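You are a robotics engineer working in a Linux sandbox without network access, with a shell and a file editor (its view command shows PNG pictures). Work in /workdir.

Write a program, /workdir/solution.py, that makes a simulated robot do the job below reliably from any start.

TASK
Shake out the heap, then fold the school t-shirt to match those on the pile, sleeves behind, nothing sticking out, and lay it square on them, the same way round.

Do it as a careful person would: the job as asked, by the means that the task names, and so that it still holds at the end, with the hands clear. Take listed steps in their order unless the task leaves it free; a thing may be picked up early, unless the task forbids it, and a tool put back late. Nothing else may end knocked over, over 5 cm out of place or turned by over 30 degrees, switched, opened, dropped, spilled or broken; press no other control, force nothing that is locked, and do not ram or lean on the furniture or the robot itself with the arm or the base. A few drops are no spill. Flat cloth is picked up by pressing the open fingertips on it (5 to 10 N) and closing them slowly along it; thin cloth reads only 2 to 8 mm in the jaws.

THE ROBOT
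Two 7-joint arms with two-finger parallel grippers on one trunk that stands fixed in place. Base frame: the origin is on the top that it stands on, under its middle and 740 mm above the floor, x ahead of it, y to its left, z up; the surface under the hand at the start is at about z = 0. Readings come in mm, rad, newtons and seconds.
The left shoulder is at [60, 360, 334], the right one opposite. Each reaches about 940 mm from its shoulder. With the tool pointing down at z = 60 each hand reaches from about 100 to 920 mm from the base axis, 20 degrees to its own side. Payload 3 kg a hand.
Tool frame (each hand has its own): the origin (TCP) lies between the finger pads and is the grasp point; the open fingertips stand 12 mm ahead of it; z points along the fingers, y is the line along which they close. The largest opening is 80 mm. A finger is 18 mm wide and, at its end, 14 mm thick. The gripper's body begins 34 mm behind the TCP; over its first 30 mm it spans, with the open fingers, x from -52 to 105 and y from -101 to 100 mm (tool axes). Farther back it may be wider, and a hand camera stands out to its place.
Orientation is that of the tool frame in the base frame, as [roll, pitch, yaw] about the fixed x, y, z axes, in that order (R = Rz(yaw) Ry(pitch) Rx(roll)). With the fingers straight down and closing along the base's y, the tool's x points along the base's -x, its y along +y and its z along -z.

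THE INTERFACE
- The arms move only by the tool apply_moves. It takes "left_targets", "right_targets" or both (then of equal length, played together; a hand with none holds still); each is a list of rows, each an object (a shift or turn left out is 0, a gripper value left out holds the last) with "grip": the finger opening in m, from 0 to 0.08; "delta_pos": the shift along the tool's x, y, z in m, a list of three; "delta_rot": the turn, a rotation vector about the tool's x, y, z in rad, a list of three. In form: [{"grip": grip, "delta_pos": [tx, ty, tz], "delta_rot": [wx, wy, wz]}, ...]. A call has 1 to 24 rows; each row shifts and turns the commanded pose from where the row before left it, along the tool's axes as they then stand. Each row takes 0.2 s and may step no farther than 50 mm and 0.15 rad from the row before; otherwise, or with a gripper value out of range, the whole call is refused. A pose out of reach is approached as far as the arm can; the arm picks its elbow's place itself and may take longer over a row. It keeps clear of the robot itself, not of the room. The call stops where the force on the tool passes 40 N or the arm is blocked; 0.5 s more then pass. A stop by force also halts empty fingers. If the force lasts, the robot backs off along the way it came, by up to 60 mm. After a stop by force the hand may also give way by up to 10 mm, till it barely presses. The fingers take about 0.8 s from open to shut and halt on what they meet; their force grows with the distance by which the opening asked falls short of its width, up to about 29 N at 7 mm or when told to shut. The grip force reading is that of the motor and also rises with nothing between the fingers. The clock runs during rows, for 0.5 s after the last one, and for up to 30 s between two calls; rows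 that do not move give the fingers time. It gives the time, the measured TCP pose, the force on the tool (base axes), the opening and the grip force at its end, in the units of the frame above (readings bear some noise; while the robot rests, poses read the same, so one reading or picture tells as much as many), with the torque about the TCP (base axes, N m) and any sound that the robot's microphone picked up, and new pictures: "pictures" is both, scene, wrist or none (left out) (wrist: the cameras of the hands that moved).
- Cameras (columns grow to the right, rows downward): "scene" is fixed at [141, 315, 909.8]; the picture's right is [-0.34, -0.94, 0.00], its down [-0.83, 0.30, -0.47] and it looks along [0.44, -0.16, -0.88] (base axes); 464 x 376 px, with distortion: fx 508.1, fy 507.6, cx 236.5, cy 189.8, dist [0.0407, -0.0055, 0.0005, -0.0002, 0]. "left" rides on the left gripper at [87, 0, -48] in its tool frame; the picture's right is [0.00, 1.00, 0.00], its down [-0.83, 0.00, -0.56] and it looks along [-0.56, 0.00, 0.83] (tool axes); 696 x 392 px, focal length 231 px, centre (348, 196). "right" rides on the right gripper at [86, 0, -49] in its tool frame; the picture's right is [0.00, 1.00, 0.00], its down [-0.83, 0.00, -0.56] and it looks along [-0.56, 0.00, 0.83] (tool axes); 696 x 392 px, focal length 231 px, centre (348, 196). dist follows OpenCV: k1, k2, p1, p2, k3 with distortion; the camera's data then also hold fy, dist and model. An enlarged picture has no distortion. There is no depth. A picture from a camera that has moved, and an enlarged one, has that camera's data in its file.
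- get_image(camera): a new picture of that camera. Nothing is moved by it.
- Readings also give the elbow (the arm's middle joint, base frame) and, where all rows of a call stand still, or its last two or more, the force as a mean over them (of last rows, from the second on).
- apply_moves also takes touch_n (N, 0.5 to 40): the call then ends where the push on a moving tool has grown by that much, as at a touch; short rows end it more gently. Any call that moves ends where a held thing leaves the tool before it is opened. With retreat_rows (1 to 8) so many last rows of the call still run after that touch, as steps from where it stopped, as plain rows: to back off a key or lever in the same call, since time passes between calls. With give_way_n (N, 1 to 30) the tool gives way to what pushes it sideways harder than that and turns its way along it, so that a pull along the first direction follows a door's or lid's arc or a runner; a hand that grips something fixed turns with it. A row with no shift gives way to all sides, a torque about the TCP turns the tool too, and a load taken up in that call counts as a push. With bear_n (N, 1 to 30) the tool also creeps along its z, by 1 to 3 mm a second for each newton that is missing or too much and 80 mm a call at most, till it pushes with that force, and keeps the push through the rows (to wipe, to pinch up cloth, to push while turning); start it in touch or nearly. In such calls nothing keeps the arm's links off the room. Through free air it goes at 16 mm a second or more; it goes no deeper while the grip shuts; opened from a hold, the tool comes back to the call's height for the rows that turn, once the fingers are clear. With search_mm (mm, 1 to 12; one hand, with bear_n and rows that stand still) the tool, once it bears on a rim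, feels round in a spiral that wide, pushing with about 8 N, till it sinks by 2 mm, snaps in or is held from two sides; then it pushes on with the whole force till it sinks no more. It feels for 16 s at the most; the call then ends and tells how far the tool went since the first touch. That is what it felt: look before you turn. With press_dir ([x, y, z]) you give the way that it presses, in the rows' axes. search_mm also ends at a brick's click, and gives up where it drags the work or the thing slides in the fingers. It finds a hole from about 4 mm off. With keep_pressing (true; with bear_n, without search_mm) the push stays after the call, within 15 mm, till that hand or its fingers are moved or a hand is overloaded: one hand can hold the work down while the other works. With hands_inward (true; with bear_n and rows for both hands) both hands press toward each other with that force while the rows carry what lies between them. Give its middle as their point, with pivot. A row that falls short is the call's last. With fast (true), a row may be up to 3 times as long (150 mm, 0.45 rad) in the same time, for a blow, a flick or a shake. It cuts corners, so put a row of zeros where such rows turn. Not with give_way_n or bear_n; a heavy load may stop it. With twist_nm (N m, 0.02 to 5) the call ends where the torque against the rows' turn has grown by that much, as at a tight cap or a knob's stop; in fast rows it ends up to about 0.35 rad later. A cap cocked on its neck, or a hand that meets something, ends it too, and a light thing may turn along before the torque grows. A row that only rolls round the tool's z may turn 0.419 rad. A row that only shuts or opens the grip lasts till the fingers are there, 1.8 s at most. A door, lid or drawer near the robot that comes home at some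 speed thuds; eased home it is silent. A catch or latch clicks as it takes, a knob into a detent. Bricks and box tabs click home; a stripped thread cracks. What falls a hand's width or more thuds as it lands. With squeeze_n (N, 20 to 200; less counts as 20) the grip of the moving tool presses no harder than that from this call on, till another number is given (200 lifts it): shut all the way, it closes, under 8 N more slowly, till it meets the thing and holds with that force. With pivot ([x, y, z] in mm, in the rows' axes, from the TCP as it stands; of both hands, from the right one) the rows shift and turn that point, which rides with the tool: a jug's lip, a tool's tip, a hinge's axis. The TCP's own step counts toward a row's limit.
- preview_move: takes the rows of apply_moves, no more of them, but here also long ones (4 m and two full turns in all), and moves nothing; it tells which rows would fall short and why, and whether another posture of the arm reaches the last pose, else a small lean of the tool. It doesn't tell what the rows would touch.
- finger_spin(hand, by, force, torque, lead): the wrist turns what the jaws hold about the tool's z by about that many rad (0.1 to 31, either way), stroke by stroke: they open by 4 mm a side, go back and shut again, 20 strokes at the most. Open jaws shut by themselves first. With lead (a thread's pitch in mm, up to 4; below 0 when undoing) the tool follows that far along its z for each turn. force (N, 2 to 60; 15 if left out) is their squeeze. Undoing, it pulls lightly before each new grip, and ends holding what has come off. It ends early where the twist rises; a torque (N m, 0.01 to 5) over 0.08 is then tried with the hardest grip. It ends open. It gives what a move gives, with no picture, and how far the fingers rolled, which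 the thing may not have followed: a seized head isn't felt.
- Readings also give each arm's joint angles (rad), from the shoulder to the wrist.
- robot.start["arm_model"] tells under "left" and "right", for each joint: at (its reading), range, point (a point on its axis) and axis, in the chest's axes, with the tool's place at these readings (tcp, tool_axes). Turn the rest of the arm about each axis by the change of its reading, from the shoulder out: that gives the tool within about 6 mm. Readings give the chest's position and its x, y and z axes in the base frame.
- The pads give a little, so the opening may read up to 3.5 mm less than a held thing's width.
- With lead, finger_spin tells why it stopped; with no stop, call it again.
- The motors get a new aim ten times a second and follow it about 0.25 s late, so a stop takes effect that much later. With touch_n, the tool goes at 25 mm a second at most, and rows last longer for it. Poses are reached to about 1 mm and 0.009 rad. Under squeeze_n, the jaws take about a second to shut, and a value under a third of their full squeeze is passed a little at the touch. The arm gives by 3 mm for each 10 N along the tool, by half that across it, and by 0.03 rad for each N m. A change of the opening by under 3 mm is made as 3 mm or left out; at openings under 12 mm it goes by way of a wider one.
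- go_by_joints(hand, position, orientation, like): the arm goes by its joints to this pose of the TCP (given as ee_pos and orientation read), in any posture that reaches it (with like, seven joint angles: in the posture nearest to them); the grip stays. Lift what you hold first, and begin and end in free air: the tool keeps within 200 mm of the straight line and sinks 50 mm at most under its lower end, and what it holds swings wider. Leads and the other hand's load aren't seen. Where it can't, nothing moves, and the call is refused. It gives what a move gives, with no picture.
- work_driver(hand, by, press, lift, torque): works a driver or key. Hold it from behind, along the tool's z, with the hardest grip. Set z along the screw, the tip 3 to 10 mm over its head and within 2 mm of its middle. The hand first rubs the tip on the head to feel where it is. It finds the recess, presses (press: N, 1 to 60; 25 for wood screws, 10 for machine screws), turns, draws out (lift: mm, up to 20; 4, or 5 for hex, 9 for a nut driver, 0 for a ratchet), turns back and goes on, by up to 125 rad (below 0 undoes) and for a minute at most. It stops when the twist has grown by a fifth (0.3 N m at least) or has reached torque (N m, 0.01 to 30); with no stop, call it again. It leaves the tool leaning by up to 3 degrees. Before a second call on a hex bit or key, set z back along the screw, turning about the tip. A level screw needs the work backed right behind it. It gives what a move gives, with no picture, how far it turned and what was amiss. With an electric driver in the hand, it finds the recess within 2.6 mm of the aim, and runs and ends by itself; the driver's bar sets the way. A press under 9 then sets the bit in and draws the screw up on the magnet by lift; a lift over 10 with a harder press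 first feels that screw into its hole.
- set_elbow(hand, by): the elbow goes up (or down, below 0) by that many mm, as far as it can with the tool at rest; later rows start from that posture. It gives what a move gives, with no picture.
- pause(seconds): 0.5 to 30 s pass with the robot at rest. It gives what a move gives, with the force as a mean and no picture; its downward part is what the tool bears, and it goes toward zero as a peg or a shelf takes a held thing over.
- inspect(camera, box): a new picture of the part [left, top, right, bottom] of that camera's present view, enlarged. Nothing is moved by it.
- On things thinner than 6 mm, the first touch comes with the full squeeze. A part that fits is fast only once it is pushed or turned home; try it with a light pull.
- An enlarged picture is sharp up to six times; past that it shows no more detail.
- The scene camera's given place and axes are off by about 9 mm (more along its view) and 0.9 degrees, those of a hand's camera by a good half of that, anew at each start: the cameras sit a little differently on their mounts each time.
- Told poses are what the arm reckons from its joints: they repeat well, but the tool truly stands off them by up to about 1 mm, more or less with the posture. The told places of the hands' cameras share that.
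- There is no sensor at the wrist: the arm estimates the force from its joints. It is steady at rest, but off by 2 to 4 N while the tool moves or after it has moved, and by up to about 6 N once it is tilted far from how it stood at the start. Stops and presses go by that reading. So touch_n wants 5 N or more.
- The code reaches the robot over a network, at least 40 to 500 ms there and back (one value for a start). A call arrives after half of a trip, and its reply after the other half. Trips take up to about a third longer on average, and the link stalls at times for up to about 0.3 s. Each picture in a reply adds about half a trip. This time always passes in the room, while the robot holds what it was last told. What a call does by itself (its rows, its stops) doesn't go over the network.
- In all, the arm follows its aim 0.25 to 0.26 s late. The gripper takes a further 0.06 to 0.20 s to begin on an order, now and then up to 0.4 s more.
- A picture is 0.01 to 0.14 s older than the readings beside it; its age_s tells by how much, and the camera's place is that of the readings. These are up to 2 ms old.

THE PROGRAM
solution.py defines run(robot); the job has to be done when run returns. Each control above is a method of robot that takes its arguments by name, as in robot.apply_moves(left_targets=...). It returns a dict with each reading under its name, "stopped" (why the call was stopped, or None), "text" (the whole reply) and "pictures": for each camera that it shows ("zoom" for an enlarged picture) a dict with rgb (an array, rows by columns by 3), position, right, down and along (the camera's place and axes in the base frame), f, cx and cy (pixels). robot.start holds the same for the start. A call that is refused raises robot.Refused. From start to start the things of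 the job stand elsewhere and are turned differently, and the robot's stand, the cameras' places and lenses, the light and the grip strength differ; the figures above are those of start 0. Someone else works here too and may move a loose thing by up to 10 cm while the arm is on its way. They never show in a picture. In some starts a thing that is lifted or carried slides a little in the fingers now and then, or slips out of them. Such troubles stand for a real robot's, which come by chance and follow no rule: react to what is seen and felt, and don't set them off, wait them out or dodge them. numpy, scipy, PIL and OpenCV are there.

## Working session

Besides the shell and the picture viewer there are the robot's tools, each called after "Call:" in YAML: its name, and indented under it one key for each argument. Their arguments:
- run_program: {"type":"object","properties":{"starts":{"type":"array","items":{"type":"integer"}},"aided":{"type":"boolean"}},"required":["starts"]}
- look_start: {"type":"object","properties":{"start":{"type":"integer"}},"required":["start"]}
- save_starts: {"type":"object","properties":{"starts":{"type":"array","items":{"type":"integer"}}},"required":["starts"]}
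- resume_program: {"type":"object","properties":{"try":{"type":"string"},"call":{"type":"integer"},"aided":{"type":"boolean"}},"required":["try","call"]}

Start 0 reads:
time: 0.0
left_ee_pos: [397.3, 540.7, 277.6]
left_orientation: [-3.142, 0.0, 3.141]
left_wrist_force: [0.0, 0.0, 0.0]
left_wrist_torque: [0.0, 0.0, 0.0]
left_grip_width: 80.0
left_gripper_force: 0.1
left_joint angles: [-0.532, -0.438, 0.04, 2.669, 0.021, 0.909, -0.51]
left_elbow: [10.9, 327.1, 654.9]
right_ee_pos: [562.2, 3.2, 319.7]
right_orientation: [-3.141, 0.0, 3.14]
right_wrist_force: [0.0, 0.0, 0.0]
right_wrist_torque: [0.0, 0.0, 0.0]
right_grip_width: 80.0
right_gripper_force: 0.0
right_joint angles: [0.55, 0.227, 0.084, 1.806, -0.021, 1.11, 0.641]
right_elbow: [185.1, -275.1, 623.0]
chest position: [-0.0, 0.1, 333.9]
chest axes: [[1.0, -0.0004, 0.0], [0.0004, 1.0, 0.0], [0.0, 0.0, 1.0]]
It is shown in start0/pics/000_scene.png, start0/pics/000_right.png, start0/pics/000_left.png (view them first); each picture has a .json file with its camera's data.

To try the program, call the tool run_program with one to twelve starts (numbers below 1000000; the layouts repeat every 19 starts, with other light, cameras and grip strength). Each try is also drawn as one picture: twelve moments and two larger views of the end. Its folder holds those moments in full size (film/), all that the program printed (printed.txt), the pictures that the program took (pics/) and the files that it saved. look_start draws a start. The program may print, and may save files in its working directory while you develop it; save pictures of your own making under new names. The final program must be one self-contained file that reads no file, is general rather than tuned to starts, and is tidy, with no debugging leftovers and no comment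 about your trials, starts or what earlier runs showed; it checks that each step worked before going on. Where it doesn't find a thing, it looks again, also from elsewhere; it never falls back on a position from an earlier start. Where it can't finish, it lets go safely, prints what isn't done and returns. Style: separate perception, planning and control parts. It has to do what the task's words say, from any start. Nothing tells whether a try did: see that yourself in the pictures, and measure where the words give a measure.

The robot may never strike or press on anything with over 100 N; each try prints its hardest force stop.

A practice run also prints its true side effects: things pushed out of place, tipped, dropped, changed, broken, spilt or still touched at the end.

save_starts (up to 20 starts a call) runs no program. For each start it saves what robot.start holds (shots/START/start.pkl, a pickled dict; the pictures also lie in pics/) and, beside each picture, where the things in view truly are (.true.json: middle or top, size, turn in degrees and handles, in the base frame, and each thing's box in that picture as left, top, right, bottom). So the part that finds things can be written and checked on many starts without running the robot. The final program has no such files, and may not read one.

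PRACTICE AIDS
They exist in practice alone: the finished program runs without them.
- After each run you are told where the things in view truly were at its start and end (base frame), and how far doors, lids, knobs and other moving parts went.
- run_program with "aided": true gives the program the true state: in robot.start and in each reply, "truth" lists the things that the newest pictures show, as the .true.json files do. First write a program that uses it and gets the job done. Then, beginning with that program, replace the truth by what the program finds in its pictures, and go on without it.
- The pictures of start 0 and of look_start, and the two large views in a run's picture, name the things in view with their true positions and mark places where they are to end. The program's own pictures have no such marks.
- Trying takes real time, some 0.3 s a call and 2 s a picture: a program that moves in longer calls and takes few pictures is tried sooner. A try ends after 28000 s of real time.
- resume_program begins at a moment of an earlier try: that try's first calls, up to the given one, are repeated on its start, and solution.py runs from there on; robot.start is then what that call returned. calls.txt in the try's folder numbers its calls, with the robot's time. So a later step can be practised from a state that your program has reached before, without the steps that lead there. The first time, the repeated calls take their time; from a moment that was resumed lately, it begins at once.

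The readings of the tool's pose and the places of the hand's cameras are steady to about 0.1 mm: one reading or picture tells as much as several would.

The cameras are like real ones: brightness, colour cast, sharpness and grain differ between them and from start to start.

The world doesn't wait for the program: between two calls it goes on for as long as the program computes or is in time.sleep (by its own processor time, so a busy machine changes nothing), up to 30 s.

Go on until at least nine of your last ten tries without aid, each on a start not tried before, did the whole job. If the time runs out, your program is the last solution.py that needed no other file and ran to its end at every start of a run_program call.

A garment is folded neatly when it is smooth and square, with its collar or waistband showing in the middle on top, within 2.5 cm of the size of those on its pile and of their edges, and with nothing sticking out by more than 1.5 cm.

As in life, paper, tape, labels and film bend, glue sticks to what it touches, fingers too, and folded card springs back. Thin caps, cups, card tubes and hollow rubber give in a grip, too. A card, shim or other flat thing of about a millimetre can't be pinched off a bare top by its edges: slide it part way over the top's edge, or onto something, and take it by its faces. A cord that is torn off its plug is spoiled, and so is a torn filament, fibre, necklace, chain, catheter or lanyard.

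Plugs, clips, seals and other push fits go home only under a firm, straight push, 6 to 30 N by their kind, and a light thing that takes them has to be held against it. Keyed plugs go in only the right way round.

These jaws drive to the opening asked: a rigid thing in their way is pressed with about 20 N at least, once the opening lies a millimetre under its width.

```bash
cd /workdir; ls -laR . | head -50; cat start0/pics/*.json; nproc; free -g; python3 -c "import cv2, scipy, numpy; print(cv2.__version__, scipy.__version__, numpy.__version__)"; pip list 2>/dev/null
```

```text
.:
total 16
drwxr-xr-x  4 agent agent 4096 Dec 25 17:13 .
drwxr-xr-x 22 root  root  4096 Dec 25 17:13 ..
drwxr-xr-x  2 agent agent 4096 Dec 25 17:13 pics
drwxr-xr-x  3 agent agent 4096 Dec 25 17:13 start0

./pics:
total 8
drwxr-xr-x 2 agent agent 4096 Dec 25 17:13 .
drwxr-xr-x 4 agent agent 4096 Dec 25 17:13 ..

./start0:
total 12
drwxr-xr-x 3 agent agent 4096 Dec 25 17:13 .
drwxr-xr-x 4 agent agent 4096 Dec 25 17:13 ..
drwxr-xr-x 2 agent agent 4096 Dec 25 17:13 pics

./start0/pics:
total 964
drwxr-xr-x 2 agent agent   4096 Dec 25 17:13 .
drwxr-xr-x 3 agent agent   4096 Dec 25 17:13 ..
-rw-r--r-- 1 agent agent    192 Jan  1  1970 000_left.json
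-rw-r--r-- 1 agent agent 347828 Jan  1  1970 000_left.png
-rw-r--r-- 1 agent agent    190 Jan  1  1970 000_right.json
-rw-r--r-- 1 agent agent 356179 Jan  1  1970 000_right.png
-rw-r--r-- 1 agent agent    274 Jan  1  1970 000_scene.json
-rw-r--r-- 1 agent agent 259394 Jan  1  1970 000_scene.png
{"position": [310.4, 540.6, 325.5], "right": [0.0011, 1.0, 0.0013], "down": [0.8277, -0.0016, 0.5613], "along": [0.5613, 0.0005, -0.8277], "f": 230.8, "cx": 348.0, "cy": 196.0, "age_s": 0.106}{"position": [475.6, 3.4, 367.9], "right": [0.0018, 1.0, 0.0016], "down": [0.8277, -0.0024, 0.5611], "along": [0.5611, 0.0003, -0.8278], "f": 230.8, "cx": 348.0, "cy": 196.0, "age_s": 0.098}{"position": [141.0, 315.0, 909.8], "right": [-0.3394, -0.9406, 0.0], "down": [-0.8319, 0.3002, -0.4667], "along": [0.439, -0.1584, -0.8844], "f": 508.1, "cx": 236.5, "cy": 189.8, "fy": 507.6, "dist": [0.0407, -0.0055, 0.0005, -0.0002, 0], "model": "radial", "age_s": 0.097}2
               total        used        free      shared  buff/cache   available
Mem:               3           0           3           0           0           3
Swap:              0           0           0
4.12.0 1.16.1 2.3.5
```

View /workdir/start0/pics/000_scene.png

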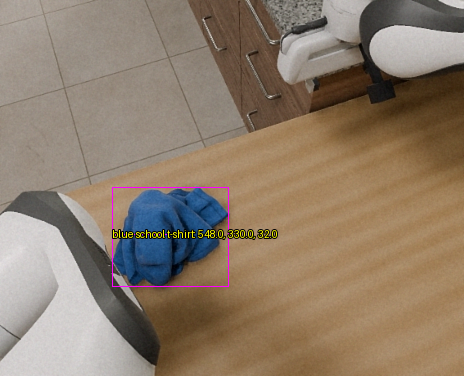

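View /workdir/start0/pics/000_right.png

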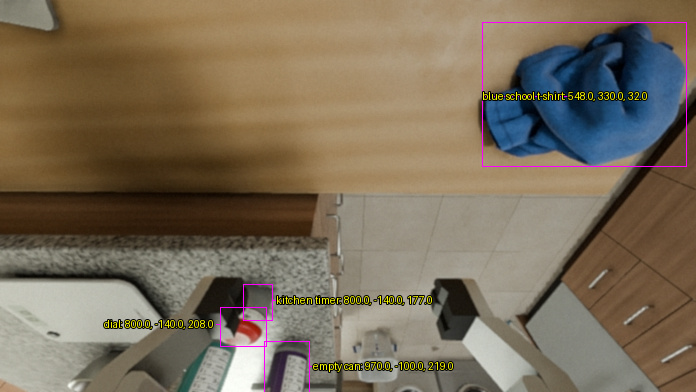

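View /workdir/start0/pics/000_left.png

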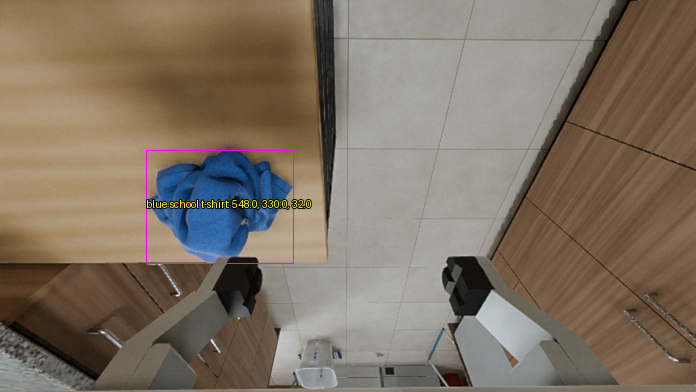

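Call:
save_starts:
  starts: [0,1,2,3,4,5,6,7,8,9,10,11,12,13,14,15,16,17,18]

```text
shots/0: start.pkl, pics/000_scene.true.json, pics/000_right.true.json, pics/000_left.true.json
shots/1: start.pkl, pics/000_scene.true.json, pics/000_right.true.json, pics/000_left.true.json
shots/2: start.pkl, pics/000_scene.true.json, pics/000_right.true.json, pics/000_left.true.json
shots/3: start.pkl, pics/000_scene.true.json, pics/000_right.true.json, pics/000_left.true.json
shots/4: start.pkl, pics/000_scene.true.json, pics/000_right.true.json, pics/000_left.true.json
shots/5: start.pkl, pics/000_scene.true.json, pics/000_right.true.json, pics/000_left.true.json
shots/6: start.pkl, pics/000_scene.true.json, pics/000_right.true.json, pics/000_left.true.json
shots/7: start.pkl, pics/000_scene.true.json, pics/000_right.true.json, pics/000_left.true.json
shots/8: start.pkl, pics/000_scene.true.json, pics/000_right.true.json, pics/000_left.true.json
shots/9: start.pkl, pics/000_scene.true.json, pics/000_right.true.json, pics/000_left.true.json
shots/10: start.pkl, pics/000_scene.true.json, pics/000_right.true.json, pics/000_left.true.json
shots/11: start.pkl, pics/000_scene.true.json, pics/000_right.true.json, pics/000_left.true.json
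shots/12: start.pkl, pics/000_scene.true.json, pics/000_right.true.json, pics/000_left.true.json
shots/13: start.pkl, pics/000_scene.true.json, pics/000_right.true.json, pics/000_left.true.json
shots/14: start.pkl, pics/000_scene.true.json, pics/000_right.true.json, pics/000_left.true.json
shots/15: start.pkl, pics/000_scene.true.json, pics/000_right.true.json, pics/000_left.true.json
shots/16: start.pkl, pics/000_scene.true.json, pics/000_right.true.json, pics/000_left.true.json
shots/17: start.pkl, pics/000_scene.true.json, pics/000_right.true.json, pics/000_left.true.json
shots/18: start.pkl, pics/000_scene.true.json, pics/000_right.true.json, pics/000_left.true.json
```

Call:
look_start:
  start: 1

```text
time: 0.0
left_ee_pos: [616.5, 124.4, 346.2]
left_orientation: [3.141, 0.0, -3.142]
left_wrist_force: [0.0, 0.0, 0.0]
left_wrist_torque: [0.0, 0.0, 0.0]
left_grip_width: 79.9
left_gripper_force: 0.1
left_joint angles: [0.316, 0.161, 0.091, 1.827, -0.016, 1.154, 0.41]
left_elbow: [182.9, 311.9, 633.3]
right_ee_pos: [490.7, -362.3, 351.4]
right_orientation: [3.142, 0.0, -3.142]
right_wrist_force: [0.0, 0.0, 0.0]
right_wrist_torque: [0.0, 0.0, 0.0]
right_grip_width: 79.9
right_gripper_force: 0.1
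right_joint angles: [0.014, -0.368, -0.017, 2.409, -0.007, 1.101, 0.0]
right_elbow: [23.1, -362.1, 658.8]
chest position: [-0.2, 0.1, 334.1]
chest axes: [[1.0, 0.0, 0.0], [0.0, 1.0, 0.0], [0.0, 0.0, 1.0]]
pictures: runs/002_start1/pics/000_scene.png, runs/002_start1/pics/000_right.png, runs/002_start1/pics/000_left.png
```

```bash
cd /workdir; ls shots/0 shots/0/pics; cat shots/0/pics/*.true.json; echo; python3 -c "
import pickle
d=pickle.load(open('shots/0/start.pkl','rb'))
for k,v in d.items():
    if k=='pictures':
        for c,p in v.items(): print(c,{a:(b if a!='rgb' else b.shape) for a,b in p.items()})
    else: print(k,v)
"
mkdir -p tmp; python3 -c "
import cv2,numpy as np
ims=[cv2.imread(f'shots/{i}/pics/000_scene.png') for i in range(19)]
print([i.shape for i in ims])
ims=[cv2.resize(i,(464,376)) for i in ims]
for i,m in enumerate(ims): cv2.putText(m,str(i),(5,25),0,0.8,(0,0,255),2)
ims.append(ims[0]*0)
cv2.imwrite('tmp/m.png',np.vstack([np.hstack(ims[i*4:i*4+4]) for i in range(5)]))
"
```

```text
shots/0:
pics
start.pkl

shots/0/pics:
000_left.json
000_left.png
000_left.true.json
000_right.json
000_right.png
000_right.true.json
000_scene.json
000_scene.png
000_scene.true.json
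{"time_s": 0.0, "things": [{"name": "blue school t-shirt", "centre": [548.0, 330.0, 32.0], "corners": [[544.0, 203.0, 8.0], [621.0, 250.0, 2.0], [522.0, 450.0, 3.0], [476.0, 417.0, 4.0]], "top_z": 111.0, "own_corners": [[473.0, 358.0, 1.0], [543.0, 336.0, 1.0], [553.0, 220.0, 1.0], [528.0, 423.0, 1.0]], "lies_open": 0.21, "neck": [615.0, 276.0, 5.0], "box": [146, 150, 293, 263]}, {"name": "dial", "centre": [800.0, -140.0, 208.0], "moves": "turns", "axis": [0.0, 0.0, -1.0], "pivot": [800.0, -140.0, 199.0], "now": 0.0, "shut_open": [0.0, 355.0]}, {"name": "kitchen timer", "centre": [800.0, -140.0, 177.0], "size": [62.0, 62.0, 34.0], "yaw": 0.0, "tilt": 0, "foot_top_z": [160.0, 195.0]}, {"name": "empty can", "centre": [970.0, -100.0, 219.0], "size": [66.0, 66.0, 118.0], "yaw": 0.0, "tilt": 0, "foot_top_z": [160.0, 278.0]}]}{"time_s": 0.0, "things": [{"name": "blue school t-shirt", "centre": [548.0, 330.0, 32.0], "corners": [[544.0, 203.0, 8.0], [621.0, 250.0, 2.0], [522.0, 450.0, 3.0], [476.0, 417.0, 4.0]], "top_z": 111.0, "own_corners": [[473.0, 358.0, 1.0], [543.0, 336.0, 1.0], [553.0, 220.0, 1.0], [528.0, 423.0, 1.0]], "lies_open": 0.21, "neck": [615.0, 276.0, 5.0], "box": [482, 22, 686, 166]}, {"name": "dial", "centre": [800.0, -140.0, 208.0], "moves": "turns", "axis": [0.0, 0.0, -1.0], "pivot": [800.0, -140.0, 199.0], "now": 0.0, "shut_open": [0.0, 355.0], "box": [220, 307, 266, 346]}, {"name": "kitchen timer", "centre": [800.0, -140.0, 177.0], "size": [62.0, 62.0, 34.0], "yaw": 0.0, "tilt": 0, "foot_top_z": [160.0, 195.0], "box": [243, 284, 272, 320]}, {"name": "empty can", "centre": [970.0, -100.0, 219.0], "size": [66.0, 66.0, 118.0], "yaw": 0.0, "tilt": 0, "foot_top_z": [160.0, 278.0], "box": [264, 341, 309, 392]}]}{"time_s": 0.0, "things": [{"name": "blue school t-shirt",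 "centre": [548.0, 330.0, 32.0], "corners": [[544.0, 203.0, 8.0], [621.0, 250.0, 2.0], [522.0, 450.0, 3.0], [476.0, 417.0, 4.0]], "top_z": 111.0, "own_corners": [[473.0, 358.0, 1.0], [543.0, 336.0, 1.0], [553.0, 220.0, 1.0], [528.0, 423.0, 1.0]], "lies_open": 0.21, "neck": [615.0, 276.0, 5.0], "box": [112, 187, 228, 286]}, {"name": "dial", "centre": [800.0, -140.0, 208.0], "moves": "turns", "axis": [0.0, 0.0, -1.0], "pivot": [800.0, -140.0, 199.0], "now": 0.0, "shut_open": [0.0, 355.0]}, {"name": "kitchen timer", "centre": [800.0, -140.0, 177.0], "size": [62.0, 62.0, 34.0], "yaw": 0.0, "tilt": 0, "foot_top_z": [160.0, 195.0]}, {"name": "empty can", "centre": [970.0, -100.0, 219.0], "size": [66.0, 66.0, 118.0], "yaw": 0.0, "tilt": 0, "foot_top_z": [160.0, 278.0]}]}
stopped None
text time: 0.0
left_ee_pos: [397.3, 540.7, 277.6]
left_orientation: [-3.142, 0.0, 3.141]
left_wrist_force: [0.0, 0.0, 0.0]
left_wrist_torque: [0.0, 0.0, 0.0]
left_grip_width: 80.0
left_gripper_force: 0.1
left_joint angles: [-0.532, -0.438, 0.04, 2.669, 0.021, 0.909, -0.51]
left_elbow: [10.9, 327.1, 654.9]
right_ee_pos: [562.2, 3.2, 319.7]
right_orientation: [-3.141, 0.0, 3.14]
right_wrist_force: [0.0, 0.0, 0.0]
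right_wrist_torque: [0.0, 0.0, 0.0]
right_grip_width: 80.0
right_gripper_force: 0.0
right_joint angles: [0.55, 0.227, 0.084, 1.806, -0.021, 1.11, 0.641]
right_elbow: [185.1, -275.1, 623.0]
chest position: [-0.0, 0.1, 333.9]
chest axes: [[1.0, -0.0004, 0.0], [0.0004, 1.0, 0.0], [0.0, 0.0, 1.0]]
time 0.0
left_ee_pos [397.3, 540.7, 277.6]
left_orientation [-3.142, 0.0, 3.141]
left_wrist_force [0.0, 0.0, 0.0]
left_wrist_torque [0.0, 0.0, 0.0]
left_grip_width 80.0
left_gripper_force 0.1
left_joint angles [-0.532, -0.438, 0.04, 2.669, 0.021, 0.909, -0.51]
left_elbow [10.9, 327.1, 654.9]
right_ee_pos [562.2, 3.2, 319.7]
right_orientation [-3.141, 0.0, 3.14]
right_wrist_force [0.0, 0.0, 0.0]
right_wrist_torque [0.0, 0.0, 0.0]
right_grip_width 80.0
right_gripper_force 0.0
right_joint angles [0.55, 0.227, 0.084, 1.806, -0.021, 1.11, 0.641]
right_elbow [185.1, -275.1, 623.0]
chest position [-0.0, 0.1, 333.9]
chest axes [[1.0, -0.0004, 0.0], [0.0004, 1.0, 0.0], [0.0, 0.0, 1.0]]
scene {'position': array([141. , 315. , 909.8]), 'right': array([-0.3394, -0.9406,  0.    ]), 'down': array([-0.8319,  0.3002, -0.4667]), 'along': array([ 0.439 , -0.1584, -0.8844]), 'f': 508.1, 'cx': 236.5, 'cy': 189.8, 'fy': 507.6, 'dist': array([ 0.0407, -0.0055,  0.0005, -0.0002,  0.    ]), 'model': 'radial', 'age_s': 0.097, 'rgb': (376, 464, 3)}
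right {'position': array([475.6,   3.4, 367.9]), 'right': array([0.0018, 1.    , 0.0016]), 'down': array([ 0.8277, -0.0024,  0.5611]), 'along': array([ 5.611e-01,  3.000e-04, -8.278e-01]), 'f': 230.8, 'cx': 348.0, 'cy': 196.0, 'age_s': 0.098, 'rgb': (392, 696, 3)}
left {'position': array([310.4, 540.6, 325.5]), 'right': array([0.0011, 1.    , 0.0013]), 'down': array([ 0.8277, -0.0016,  0.5613]), 'along': array([ 5.613e-01,  5.000e-04, -8.277e-01]), 'f': 230.8, 'cx': 348.0, 'cy': 196.0, 'age_s': 0.106, 'rgb': (392, 696, 3)}
arm_model {'left': {'at': [-0.53163, -0.43755, 0.03979, 2.66913, 0.02164, 0.91001, -0.50894], 'range': [[-2.86234, 2.86234], [-1.72788, 1.72788], [-2.86234, 2.86234], [0.10472, 3.03687], [-2.86234, 2.86234], [-0.57596, 3.12414], [-3.64774, 2.07694]], 'point': [[60.0, 360.0, 0.0], [60.0, 360.0, 0.0], [-55.4, 292.1, 286.3], [10.6, 327.1, 321.2], [320.4, 497.9, 150.6], [320.4, 497.9, 150.6], [397.3, 540.8, 43.6]], 'axis': [[0.0, 0.0, -1.0], [-0.507, 0.862, 0.0], [0.3652, 0.2148, -0.9058], [-0.4756, 0.8795, 0.0168], [-0.6895, -0.3846, 0.6138], [-0.4873, 0.8732, -0.0003], [-0.0001, 0.0003, 1.0]], 'slides': [False, False, False, False, False, False, False], 'tcp': [397.3, 540.8, -56.4], 'tool_axes': [[-1.0, 0.0, -0.0001], [0.0, 1.0, -0.0003], [0.0001, -0.0003, -1.0]]}, 'right': {'at': [0.54943, 0.22654, 0.08343, 1.80572, -0.02094, 1.11003, 0.64071], 'range': [[-2.86234, 2.86234], [-1.72788, 1.72788], [-2.86234, 2.86234], [0.10472, 3.03687], [-2.86234, 2.86234], [-0.57596, 3.12414], [-3.64774, 2.07694]], 'point': [[60.0, -360.0, 0.0], [60.0, -360.0, 0.0], [120.5, -322.9, 308.0], [185.3, -275.2, 289.5], [491.6, -49.2, 192.7], [491.6, -49.2, 192.7], [562.2, 3.3, 85.7]], 'axis': [[0.0, 0.0, 1.0], [-0.5222, 0.8528, 0.0], [0.1916, 0.1173, 0.9744], [-0.5897, 0.8074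, 0.0187], [0.7184, 0.5351, -0.4444], [-0.5973, 0.802, 0.0], [0.0002, 0.0001, -1.0]], 'slides': [False, False, False, False, False, False, False], 'tcp': [562.2, 3.3, -14.3], 'tool_axes': [[-1.0, 0.0005, -0.0002], [0.0005, 1.0, 0.0001], [0.0002, 0.0001, -1.0]]}}
[(376, 464, 3), (376, 464, 3), (376, 464, 3), (376, 464, 3), (376, 464, 3), (376, 464, 3), (376, 464, 3), (376, 464, 3), (376, 464, 3), (376, 464, 3), (376, 464, 3), (376, 464, 3), (376, 464, 3), (376, 464, 3), (376, 464, 3), (376, 464, 3), (376, 464, 3), (376, 464, 3), (376, 464, 3)]
```

View /workdir/tmp/m.png

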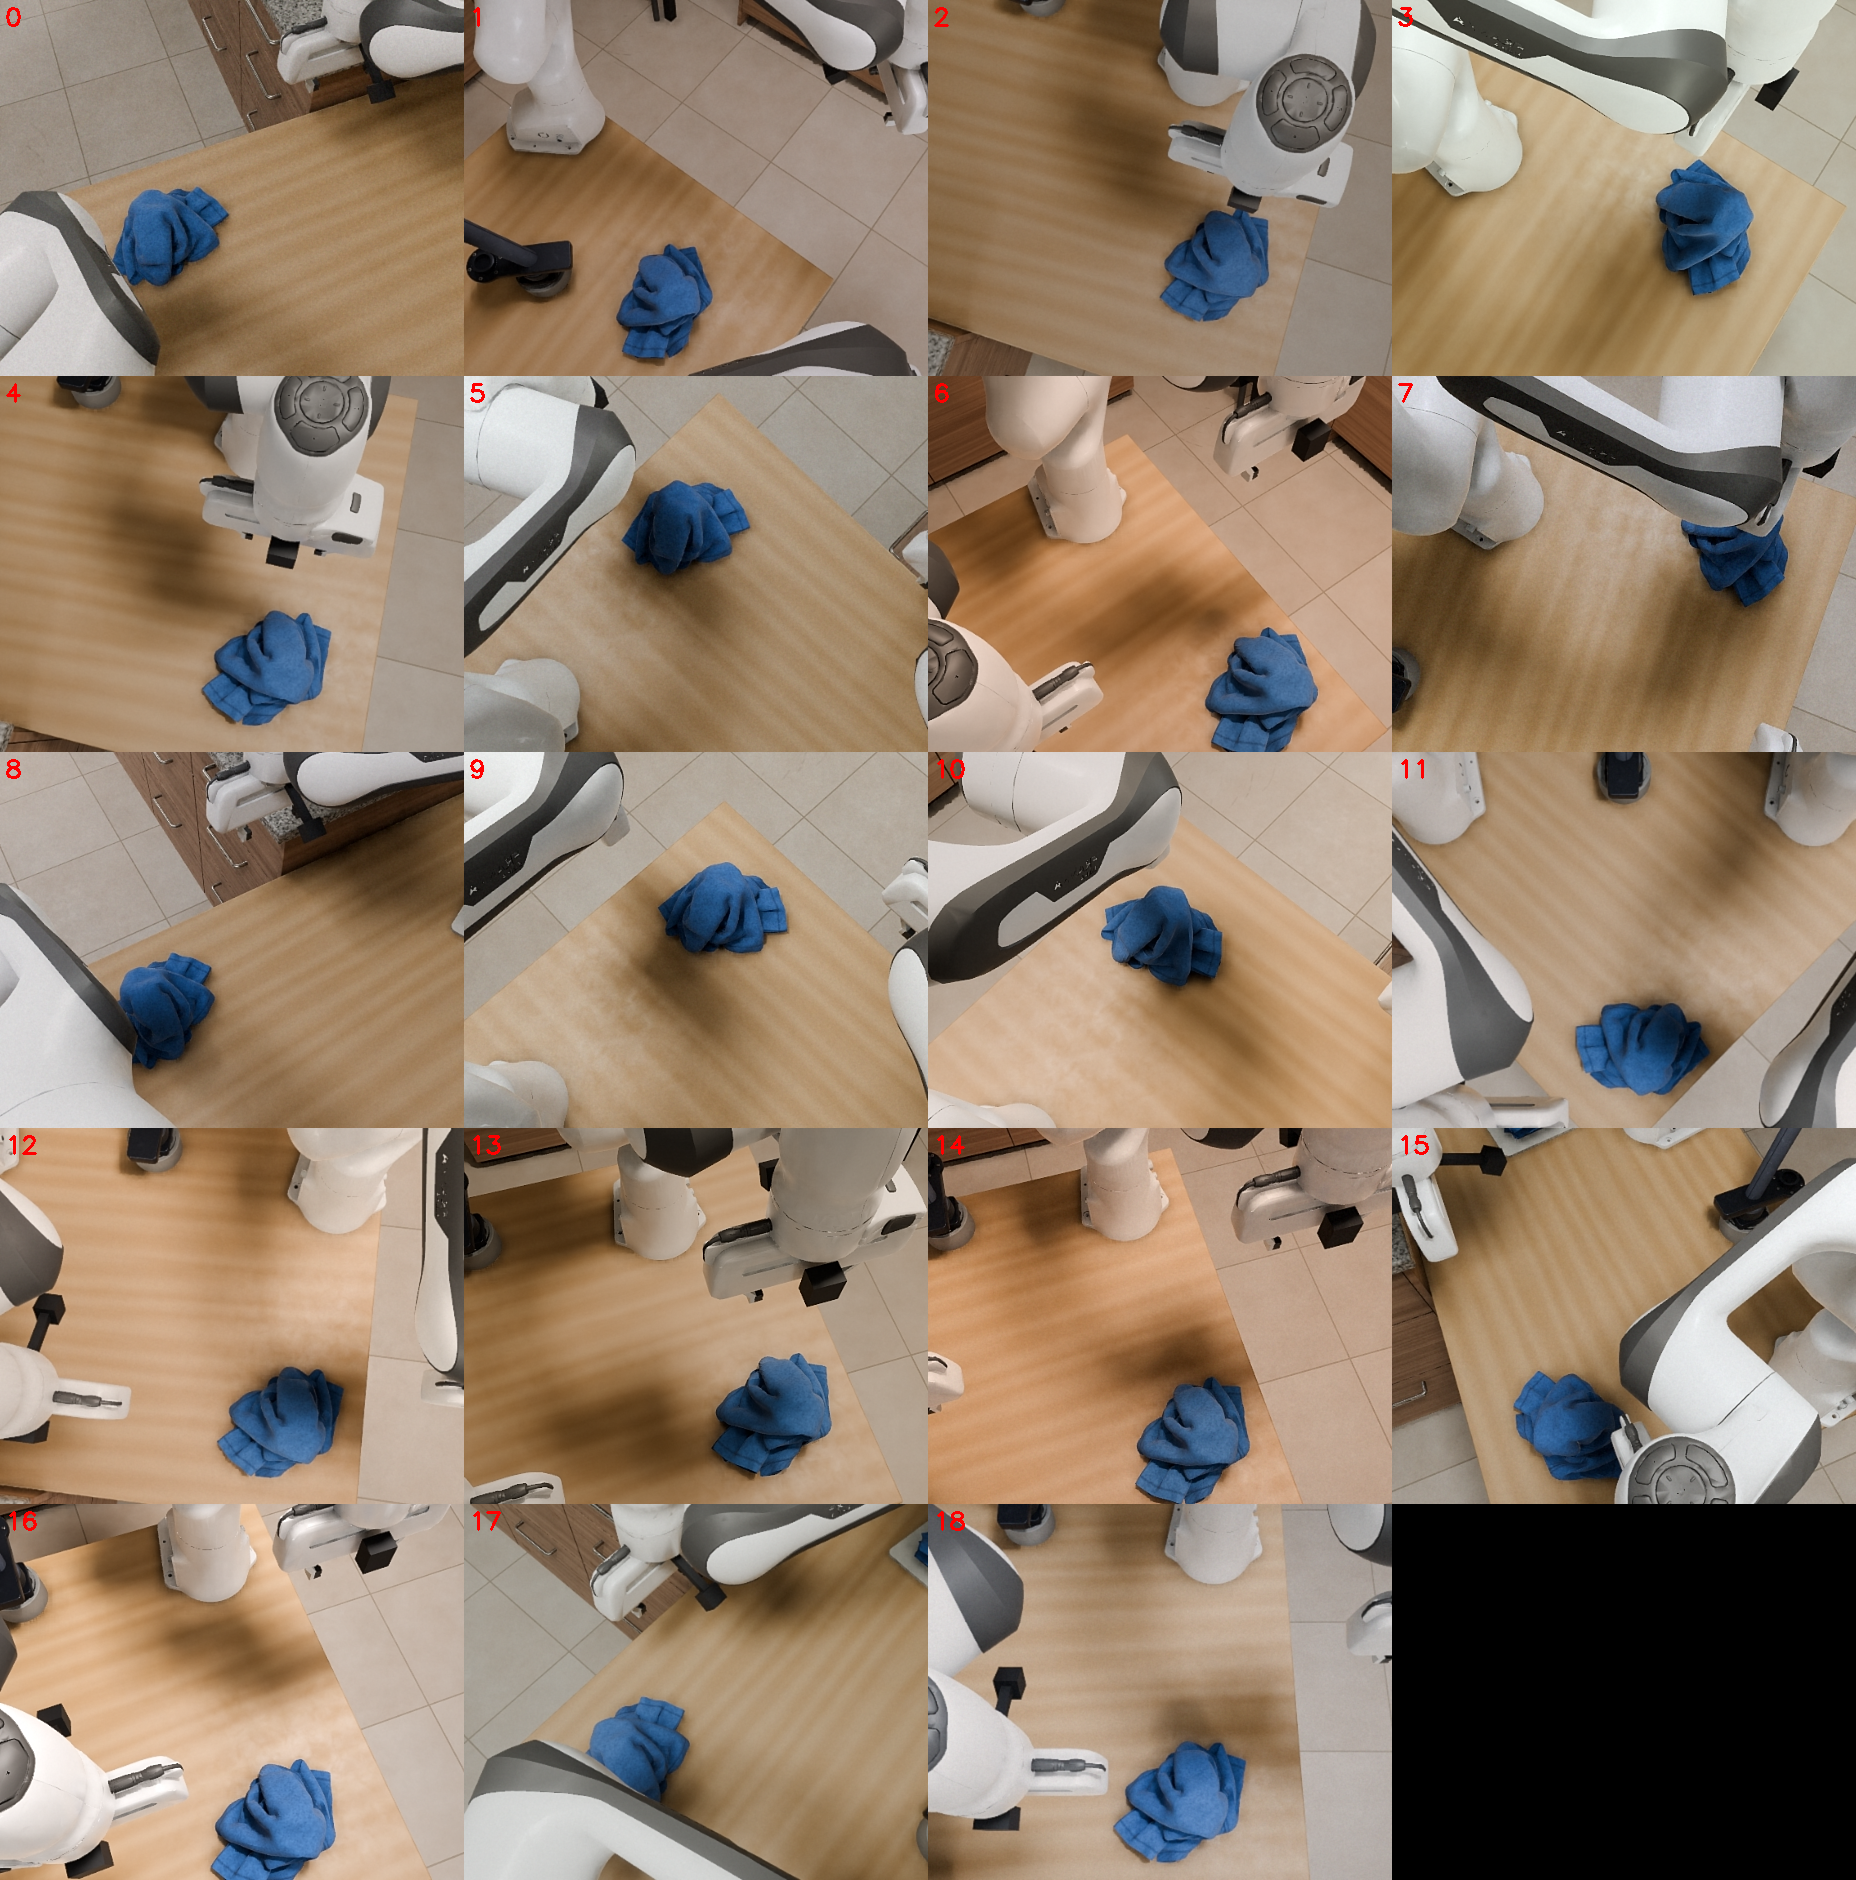

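```bash
cd /workdir; python3 -c "
import json,pickle
for i in range(19):
    seen={}
    for c in ['scene','left','right']:
        for t in json.load(open(f'shots/{i}/pics/000_{c}.true.json'))['things']:
            t.pop('box',None); seen[t['name']]=t
    d=pickle.load(open(f'shots/{i}/start.pkl','rb'))
    print(i,d['left_ee_pos'],d['right_ee_pos'],d['pictures']['scene']['position'],d['pictures']['scene']['along'],d['pictures']['scene']['f'],d['pictures']['left']['f'],d['pictures']['left']['rgb'].shape, d['chest position'])
    for n,t in seen.items():
        if 'shirt' in n or 'pile' in n or 'tray' in n or 'board' in n: print('   ',t)
        else: print('     ',n,t['centre'],t.get('size'))
"
python3 -c "
import cv2,numpy as np
for c in ['left','right']:
    ims=[cv2.imread(f'shots/{i}/pics/000_{c}.png') for i in range(19)]
    ims=[cv2.resize(i,(464,261)) for i in ims]
    for i,m in enumerate(ims): cv2.putText(m,str(i),(5,25),0,0.8,(0,0,255),2)
    ims.append(ims[0]*0)
    cv2.imwrite(f'tmp/m_{c}.png',np.vstack([np.hstack(ims[i*4:i*4+4]) for i in range(5)]))
"
```

```text
0 [397.3, 540.7, 277.6] [562.2, 3.2, 319.7] [141.  315.  909.8] [ 0.439  -0.1584 -0.8844] 508.1 230.8 (392, 696, 3) [-0.0, 0.1, 333.9]
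    {'name': 'blue school t-shirt', 'centre': [548.0, 330.0, 32.0], 'corners': [[544.0, 203.0, 8.0], [621.0, 250.0, 2.0], [522.0, 450.0, 3.0], [476.0, 417.0, 4.0]], 'top_z': 111.0, 'own_corners': [[473.0, 358.0, 1.0], [543.0, 336.0, 1.0], [553.0, 220.0, 1.0], [528.0, 423.0, 1.0]], 'lies_open': 0.21, 'neck': [615.0, 276.0, 5.0]}
      dial [800.0, -140.0, 208.0] None
      kitchen timer [800.0, -140.0, 177.0] [62.0, 62.0, 34.0]
      empty can [970.0, -100.0, 219.0] [66.0, 66.0, 118.0]
1 [616.5, 124.4, 346.2] [490.7, -362.3, 351.4] [ 289.  -279.3  985.5] [ 0.0393  0.3856 -0.9218] 488.5 230.8 (392, 696, 3) [-0.2, 0.1, 334.1]
    {'name': 'blue school t-shirt', 'centre': [237.0, -86.0, 32.0], 'corners': [[145.0, -173.0, 8.0], [232.0, -194.0, 2.0], [305.0, 16.0, 3.0], [249.0, 27.0, 4.0]], 'top_z': 111.0, 'own_corners': [[205.0, -13.0, 1.0], [238.0, -78.0, 1.0], [163.0, -167.0, 1.0], [290.0, -7.0, 1.0]], 'lies_open': 0.21, 'neck': [246.0, -172.0, 5.0]}
2 [309.5, 473.3, 321.2] [616.6, 9.4, 319.8] [455.1 414.7 944.9] [-0.1412 -0.0461 -0.9889] 508.1 230.8 (392, 696, 3) [-0.1, 0.0, 333.9]
    {'name': 'blue school t-shirt', 'centre': [411.0, 501.0, 32.0], 'corners': [[502.0, 412.0, 8.0], [519.0, 501.0, 2.0], [306.0, 563.0, 4.0], [298.0, 507.0, 4.0]], 'top_z': 111.0, 'own_corners': [[340.0, 465.0, 1.0], [403.0, 501.0, 1.0], [496.0, 430.0, 1.0], [330.0, 549.0, 1.0]], 'lies_open': 0.2, 'neck': [497.0, 514.0, 5.0]}
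      dial [750.0, 10.0, 208.0] None
      kitchen timer [750.0, 10.0, 177.0] [62.0, 62.0, 34.0]
      empty can [920.0, 50.0, 219.0] [66.0, 66.0, 118.0]
      kitchen scale [780.0, -250.0, 169.0] [170.0, 220.0, 18.0]
      kitchen scale tare button [835.0, -336.0, 179.0] None
      gadget drawer [910.0, -95.0, -4.0] None
3 [403.1, 537.3, 368.8] [507.5, 93.5, 294.3] [449.9 262.5 914.9] [-0.1383  0.2032 -0.9693] 508.1 230.8 (392, 696, 3) [0.1, -0.0, 333.9]
    {'name': 'blue school t-shirt', 'centre': [470.0, 476.0, 32.0], 'corners': [[520.0, 359.0, 8.0], [570.0, 434.0, 2.0], [397.0, 575.0, 4.0], [368.0, 526.0, 4.0]], 'top_z': 111.0, 'own_corners': [[391.0, 471.0, 1.0], [463.0, 480.0, 1.0], [521.0, 379.0, 1.0], [414.0, 552.0, 1.0]], 'lies_open': 0.21, 'neck': [554.0, 455.0, 5.0]}
      dial [750.0, 10.0, 208.0] None
      kitchen timer [750.0, 10.0, 177.0] [62.0, 62.0, 34.0]
      empty can [920.0, 50.0, 219.0] [66.0, 66.0, 118.0]
4 [347.0, 442.3, 300.7] [557.8, 53.8, 358.5] [571.6 441.1 900. ] [-0.2949 -0.0739 -0.9527] 508.1 230.8 (392, 696, 3) [0.1, 0.1, 334.0]
    {'name': 'blue school t-shirt', 'centre': [471.0, 475.0, 32.0], 'corners': [[535.0, 366.0, 8.0], [575.0, 446.0, 2.0], [386.0, 564.0, 3.0], [364.0, 511.0, 4.0]], 'top_z': 111.0, 'own_corners': [[393.0, 460.0, 1.0], [464.0, 478.0, 1.0], [534.0, 385.0, 1.0], [406.0, 544.0, 1.0]], 'lies_open': 0.21, 'neck': [557.0, 465.0, 5.0]}
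      dial [750.0, 10.0, 208.0] None
      kitchen timer [750.0, 10.0, 177.0] [62.0, 62.0, 34.0]
      empty can [920.0, 50.0, 219.0] [66.0, 66.0, 118.0]
      kitchen scale [780.0, -250.0, 169.0] [170.0, 220.0, 18.0]
5 [411.4, 531.3, 318.3] [581.9, 38.8, 353.5] [343.2 240.5 955.3] [ 0.0967  0.0959 -0.9907] 508.1 230.8 (392, 696, 3) [-0.1, -0.0, 333.8]
    {'name': 'blue school t-shirt', 'centre': [471.0, 402.0, 32.0], 'corners': [[558.0, 310.0, 8.0], [579.0, 397.0, 2.0], [368.0, 468.0, 4.0], [358.0, 412.0, 4.0]], 'top_z': 111.0, 'own_corners': [[399.0, 368.0, 1.0], [463.0, 402.0, 1.0], [553.0, 328.0, 1.0], [391.0, 453.0, 1.0]], 'lies_open': 0.2, 'neck': [557.0, 412.0, 5.0]}
      dial [800.0, -90.0, 208.0] None
      kitchen timer [800.0, -90.0, 177.0] [62.0, 62.0, 34.0]
      empty can [970.0, -50.0, 219.0] [66.0, 66.0, 118.0]
6 [361.3, 530.7, 353.7] [478.9, 76.6, 277.1] [642.6 157.  872.6] [-0.3825  0.2636 -0.8856] 508.1 230.8 (392, 696, 3) [-0.1, 0.2, 334.0]
    {'name': 'blue school t-shirt', 'centre': [551.0, 421.0, 32.0], 'corners': [[568.0, 295.0, 8.0], [636.0, 353.0, 2.0], [508.0, 535.0, 3.0], [467.0, 496.0, 4.0]], 'top_z': 111.0, 'own_corners': [[474.0, 437.0, 1.0], [546.0, 426.0, 1.0], [574.0, 313.0, 1.0], [518.0, 509.0, 1.0]], 'lies_open': 0.21, 'neck': [627.0, 378.0, 5.0]}
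      dial [800.0, -90.0, 208.0] None
      kitchen timer [800.0, -90.0, 177.0] [62.0, 62.0, 34.0]
7 [453.6, 472.1, 316.7] [552.9, 87.7, 296.4] [389.  231.2 897.7] [-0.0558  0.1401 -0.9886] 508.1 230.8 (392, 696, 3) [-0.1, 0.2, 333.9]
    {'name': 'blue school t-shirt', 'centre': [474.0, 452.0, 32.0], 'corners': [[533.0, 339.0, 8.0], [577.0, 417.0, 2.0], [394.0, 544.0, 3.0], [369.0, 492.0, 4.0]], 'top_z': 111.0, 'own_corners': [[396.0, 439.0, 1.0], [467.0, 455.0, 1.0], [533.0, 358.0, 1.0], [412.0, 523.0, 1.0]], 'lies_open': 0.2, 'neck': [560.0, 437.0, 5.0]}
      dial [750.0, -40.0, 208.0] None
      kitchen timer [750.0, -40.0, 177.0] [62.0, 62.0, 34.0]
      empty can [920.0, 0.0, 219.0] [66.0, 66.0, 118.0]
8 [437.4, 509.4, 327.7] [550.3, 18.3, 338.6] [102.4 337.4 903.5] [ 0.4521 -0.2447 -0.8577] 508.1 230.8 (392, 696, 3) [-0.1, 0.1, 334.0]
    {'name': 'blue school t-shirt', 'centre': [502.0, 271.0, 32.0], 'corners': [[533.0, 147.0, 8.0], [594.0, 213.0, 2.0], [446.0, 379.0, 3.0], [410.0, 335.0, 4.0]], 'top_z': 111.0, 'own_corners': [[423.0, 277.0, 1.0], [496.0, 275.0, 1.0], [538.0, 166.0, 1.0], [459.0, 354.0, 1.0]], 'lies_open': 0.21, 'neck': [582.0, 237.0, 5.0]}
      dial [750.0, -190.0, 208.0] None
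      kitchen timer [750.0, -190.0, 177.0] [62.0, 62.0, 34.0]
      empty can [920.0, -150.0, 219.0] [66.0, 66.0, 118.0]
9 [411.7, 530.8, 359.6] [602.1, 88.1, 334.2] [296.9 183.1 913.8] [ 0.1801  0.1898 -0.9652] 508.1 230.8 (392, 696, 3) [0.0, 0.0, 334.1]
    {'name': 'blue school t-shirt', 'centre': [543.0, 378.0, 32.0], 'corners': [[604.0, 267.0, 8.0], [647.0, 346.0, 2.0], [461.0, 469.0, 3.0], [437.0, 418.0, 4.0]], 'top_z': 111.0, 'own_corners': [[465.0, 365.0, 1.0], [536.0, 381.0, 1.0], [603.0, 286.0, 1.0], [480.0, 449.0, 1.0]], 'lies_open': 0.21, 'neck': [629.0, 365.0, 5.0]}
      dial [800.0, -90.0, 208.0] None
      kitchen timer [800.0, -90.0, 177.0] [62.0, 62.0, 34.0]
      empty can [970.0, -50.0, 219.0] [66.0, 66.0, 118.0]
10 [450.0, 499.2, 337.5] [520.6, 19.4, 286.1] [243.7 195.9 895.4] [ 0.2641  0.2427 -0.9335] 508.1 230.8 (392, 696, 3) [0.1, 0.0, 334.1]
    {'name': 'blue school t-shirt', 'centre': [490.0, 439.0, 32.0], 'corners': [[494.0, 311.0, 8.0], [568.0, 363.0, 2.0], [458.0, 556.0, 3.0], [413.0, 521.0, 4.0]], 'top_z': 111.0, 'own_corners': [[414.0, 462.0, 1.0], [485.0, 444.0, 1.0], [502.0, 329.0, 1.0], [465.0, 530.0, 1.0]], 'lies_open': 0.21, 'neck': [561.0, 388.0, 5.0]}
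      dial [800.0, -40.0, 208.0] None
      kitchen timer [800.0, -40.0, 177.0] [62.0, 62.0, 34.0]
11 [605.4, 235.7, 303.1] [537.7, -148.3, 358.8] [405.8  17.1 955.7] [-1.091e-01  4.000e-04 -9.940e-01] 508.1 230.8 (392, 696, 3) [0.1, -0.2, 333.9]
    {'name': 'blue school t-shirt', 'centre': [510.0, 38.0, 32.0], 'corners': [[472.0, -84.0, 8.0], [559.0, -59.0, 2.0], [519.0, 160.0, 3.0], [465.0, 141.0, 4.0]], 'top_z': 111.0, 'own_corners': [[446.0, 85.0, 1.0], [507.0, 45.0, 1.0], [486.0, -70.0, 1.0], [517.0, 132.0, 1.0]], 'lies_open': 0.21, 'neck': [561.0, -33.0, 5.0]}
12 [425.9, 519.4, 337.6] [485.1, 2.9, 316.6] [458.2 227.3 942.8] [-0.1519 -0.0208 -0.9882] 508.1 230.8 (392, 696, 3) [0.2, 0.1, 334.3]
    {'name': 'blue school t-shirt', 'centre': [495.0, 309.0, 32.0], 'corners': [[544.0, 192.0, 8.0], [595.0, 266.0, 2.0], [423.0, 408.0, 3.0], [393.0, 359.0, 4.0]], 'top_z': 111.0, 'own_corners': [[416.0, 304.0, 1.0], [488.0, 313.0, 1.0], [545.0, 211.0, 1.0], [439.0, 386.0, 1.0]], 'lies_open': 0.2, 'neck': [579.0, 288.0, 5.0]}
      dial [750.0, -190.0, 208.0] None
13 [422.3, 448.6, 372.5] [559.8, 58.3, 278.0] [658.4 268.6 873.4] [-0.4003  0.1165 -0.909 ] 508.1 230.8 (392, 696, 3) [-0.2, -0.0, 333.9]
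    {'name': 'blue school t-shirt', 'centre': [479.0, 456.0, 32.0], 'corners': [[505.0, 332.0, 8.0], [569.0, 396.0, 2.0], [426.0, 567.0, 3.0], [389.0, 524.0, 4.0]], 'top_z': 111.0, 'own_corners': [[400.0, 466.0, 1.0], [473.0, 461.0, 1.0], [510.0, 351.0, 1.0], [438.0, 542.0, 1.0]], 'lies_open': 0.2, 'neck': [557.0, 419.0, 5.0]}
      dial [750.0, -40.0, 208.0] None
      kitchen timer [750.0, -40.0, 177.0] [62.0, 62.0, 34.0]
      empty can [920.0, 0.0, 219.0] [66.0, 66.0, 118.0]
      kitchen scale [780.0, -300.0, 169.0] [170.0, 220.0, 18.0]
14 [414.4, 533.3, 371.8] [485.1, 8.3, 327.3] [708.5 283.9 898. ] [-0.376   0.1009 -0.9211] 508.1 230.8 (392, 696, 3) [0.1, 0.2, 334.1]
    {'name': 'blue school t-shirt', 'centre': [554.0, 362.0, 32.0], 'corners': [[597.0, 242.0, 8.0], [651.0, 314.0, 2.0], [488.0, 465.0, 3.0], [456.0, 418.0, 4.0]], 'top_z': 111.0, 'own_corners': [[475.0, 361.0, 1.0], [548.0, 366.0, 1.0], [599.0, 261.0, 1.0], [503.0, 442.0, 1.0]], 'lies_open': 0.21, 'neck': [637.0, 336.0, 5.0]}
      dial [800.0, -140.0, 208.0] None
      kitchen timer [800.0, -140.0, 177.0] [62.0, 62.0, 34.0]
15 [435.3, 494.1, 297.8] [557.9, 38.9, 369.4] [479.4 509.1 922.4] [-0.1623 -0.3834 -0.9092] 508.1 230.8 (392, 696, 3) [0.0, 0.2, 334.1]
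    {'name': 'blue school t-shirt', 'centre': [494.0, 278.0, 32.0], 'corners': [[515.0, 153.0, 8.0], [581.0, 214.0, 2.0], [446.0, 391.0, 3.0], [407.0, 350.0, 4.0]], 'top_z': 111.0, 'own_corners': [[416.0, 291.0, 1.0], [488.0, 283.0, 1.0], [521.0, 171.0, 1.0], [457.0, 365.0, 1.0]], 'lies_open': 0.2, 'neck': [571.0, 238.0, 5.0]}
      dial [750.0, -190.0, 208.0] None
      kitchen timer [750.0, -190.0, 177.0] [62.0, 62.0, 34.0]
      empty can [920.0, -150.0, 219.0] [66.0, 66.0, 118.0]
16 [304.5, 470.9, 312.7] [510.1, 91.1, 311.4] [616.  209.9 859.2] [-0.3285  0.1197 -0.9369] 508.1 230.8 (392, 696, 3) [0.2, -0.0, 334.1]
    {'name': 'blue school t-shirt', 'centre': [557.0, 304.0, 32.0], 'corners': [[579.0, 179.0, 8.0], [645.0, 241.0, 2.0], [508.0, 416.0, 3.0], [469.0, 375.0, 4.0]], 'top_z': 111.0, 'own_corners': [[479.0, 316.0, 1.0], [551.0, 309.0, 1.0], [585.0, 198.0, 1.0], [519.0, 391.0, 1.0]], 'lies_open': 0.21, 'neck': [634.0, 265.0, 5.0]}
      dial [800.0, -140.0, 208.0] None
      kitchen timer [800.0, -140.0, 177.0] [62.0, 62.0, 34.0]
17 [394.1, 489.4, 337.9] [553.6, 83.2, 294.9] [228.5 341.3 896.4] [ 0.2678 -0.2978 -0.9163] 508.1 230.8 (392, 696, 3) [0.0, 0.0, 333.9]
    {'name': 'blue school t-shirt', 'centre': [490.0, 254.0, 32.0], 'corners': [[483.0, 127.0, 8.0], [561.0, 173.0, 2.0], [467.0, 374.0, 3.0], [419.0, 343.0, 4.0]], 'top_z': 111.0, 'own_corners': [[416.0, 283.0, 1.0], [485.0, 260.0, 1.0], [493.0, 144.0, 1.0], [472.0, 347.0, 1.0]], 'lies_open': 0.2, 'neck': [556.0, 198.0, 5.0]}
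      dial [750.0, -190.0, 208.0] None
      kitchen timer [750.0, -190.0, 177.0] [62.0, 62.0, 34.0]
      empty can [920.0, -150.0, 219.0] [66.0, 66.0, 118.0]
18 [413.7, 544.0, 365.0] [544.5, 108.0, 311.3] [601.1 263.  890.6] [-2.878e-01 -5.000e-04 -9.577e-01] 508.1 230.8 (392, 696, 3) [0.2, 0.1, 334.0]
    {'name': 'blue school t-shirt', 'centre': [538.0, 302.0, 32.0], 'corners': [[579.0, 182.0, 8.0], [634.0, 253.0, 2.0], [472.0, 405.0, 4.0], [440.0, 358.0, 4.0]], 'top_z': 111.0, 'own_corners': [[458.0, 302.0, 1.0], [531.0, 306.0, 1.0], [582.0, 201.0, 1.0], [487.0, 382.0, 1.0]], 'lies_open': 0.21, 'neck': [620.0, 275.0, 5.0]}
      dial [800.0, -140.0, 208.0] None
      kitchen timer [800.0, -140.0, 177.0] [62.0, 62.0, 34.0]
```

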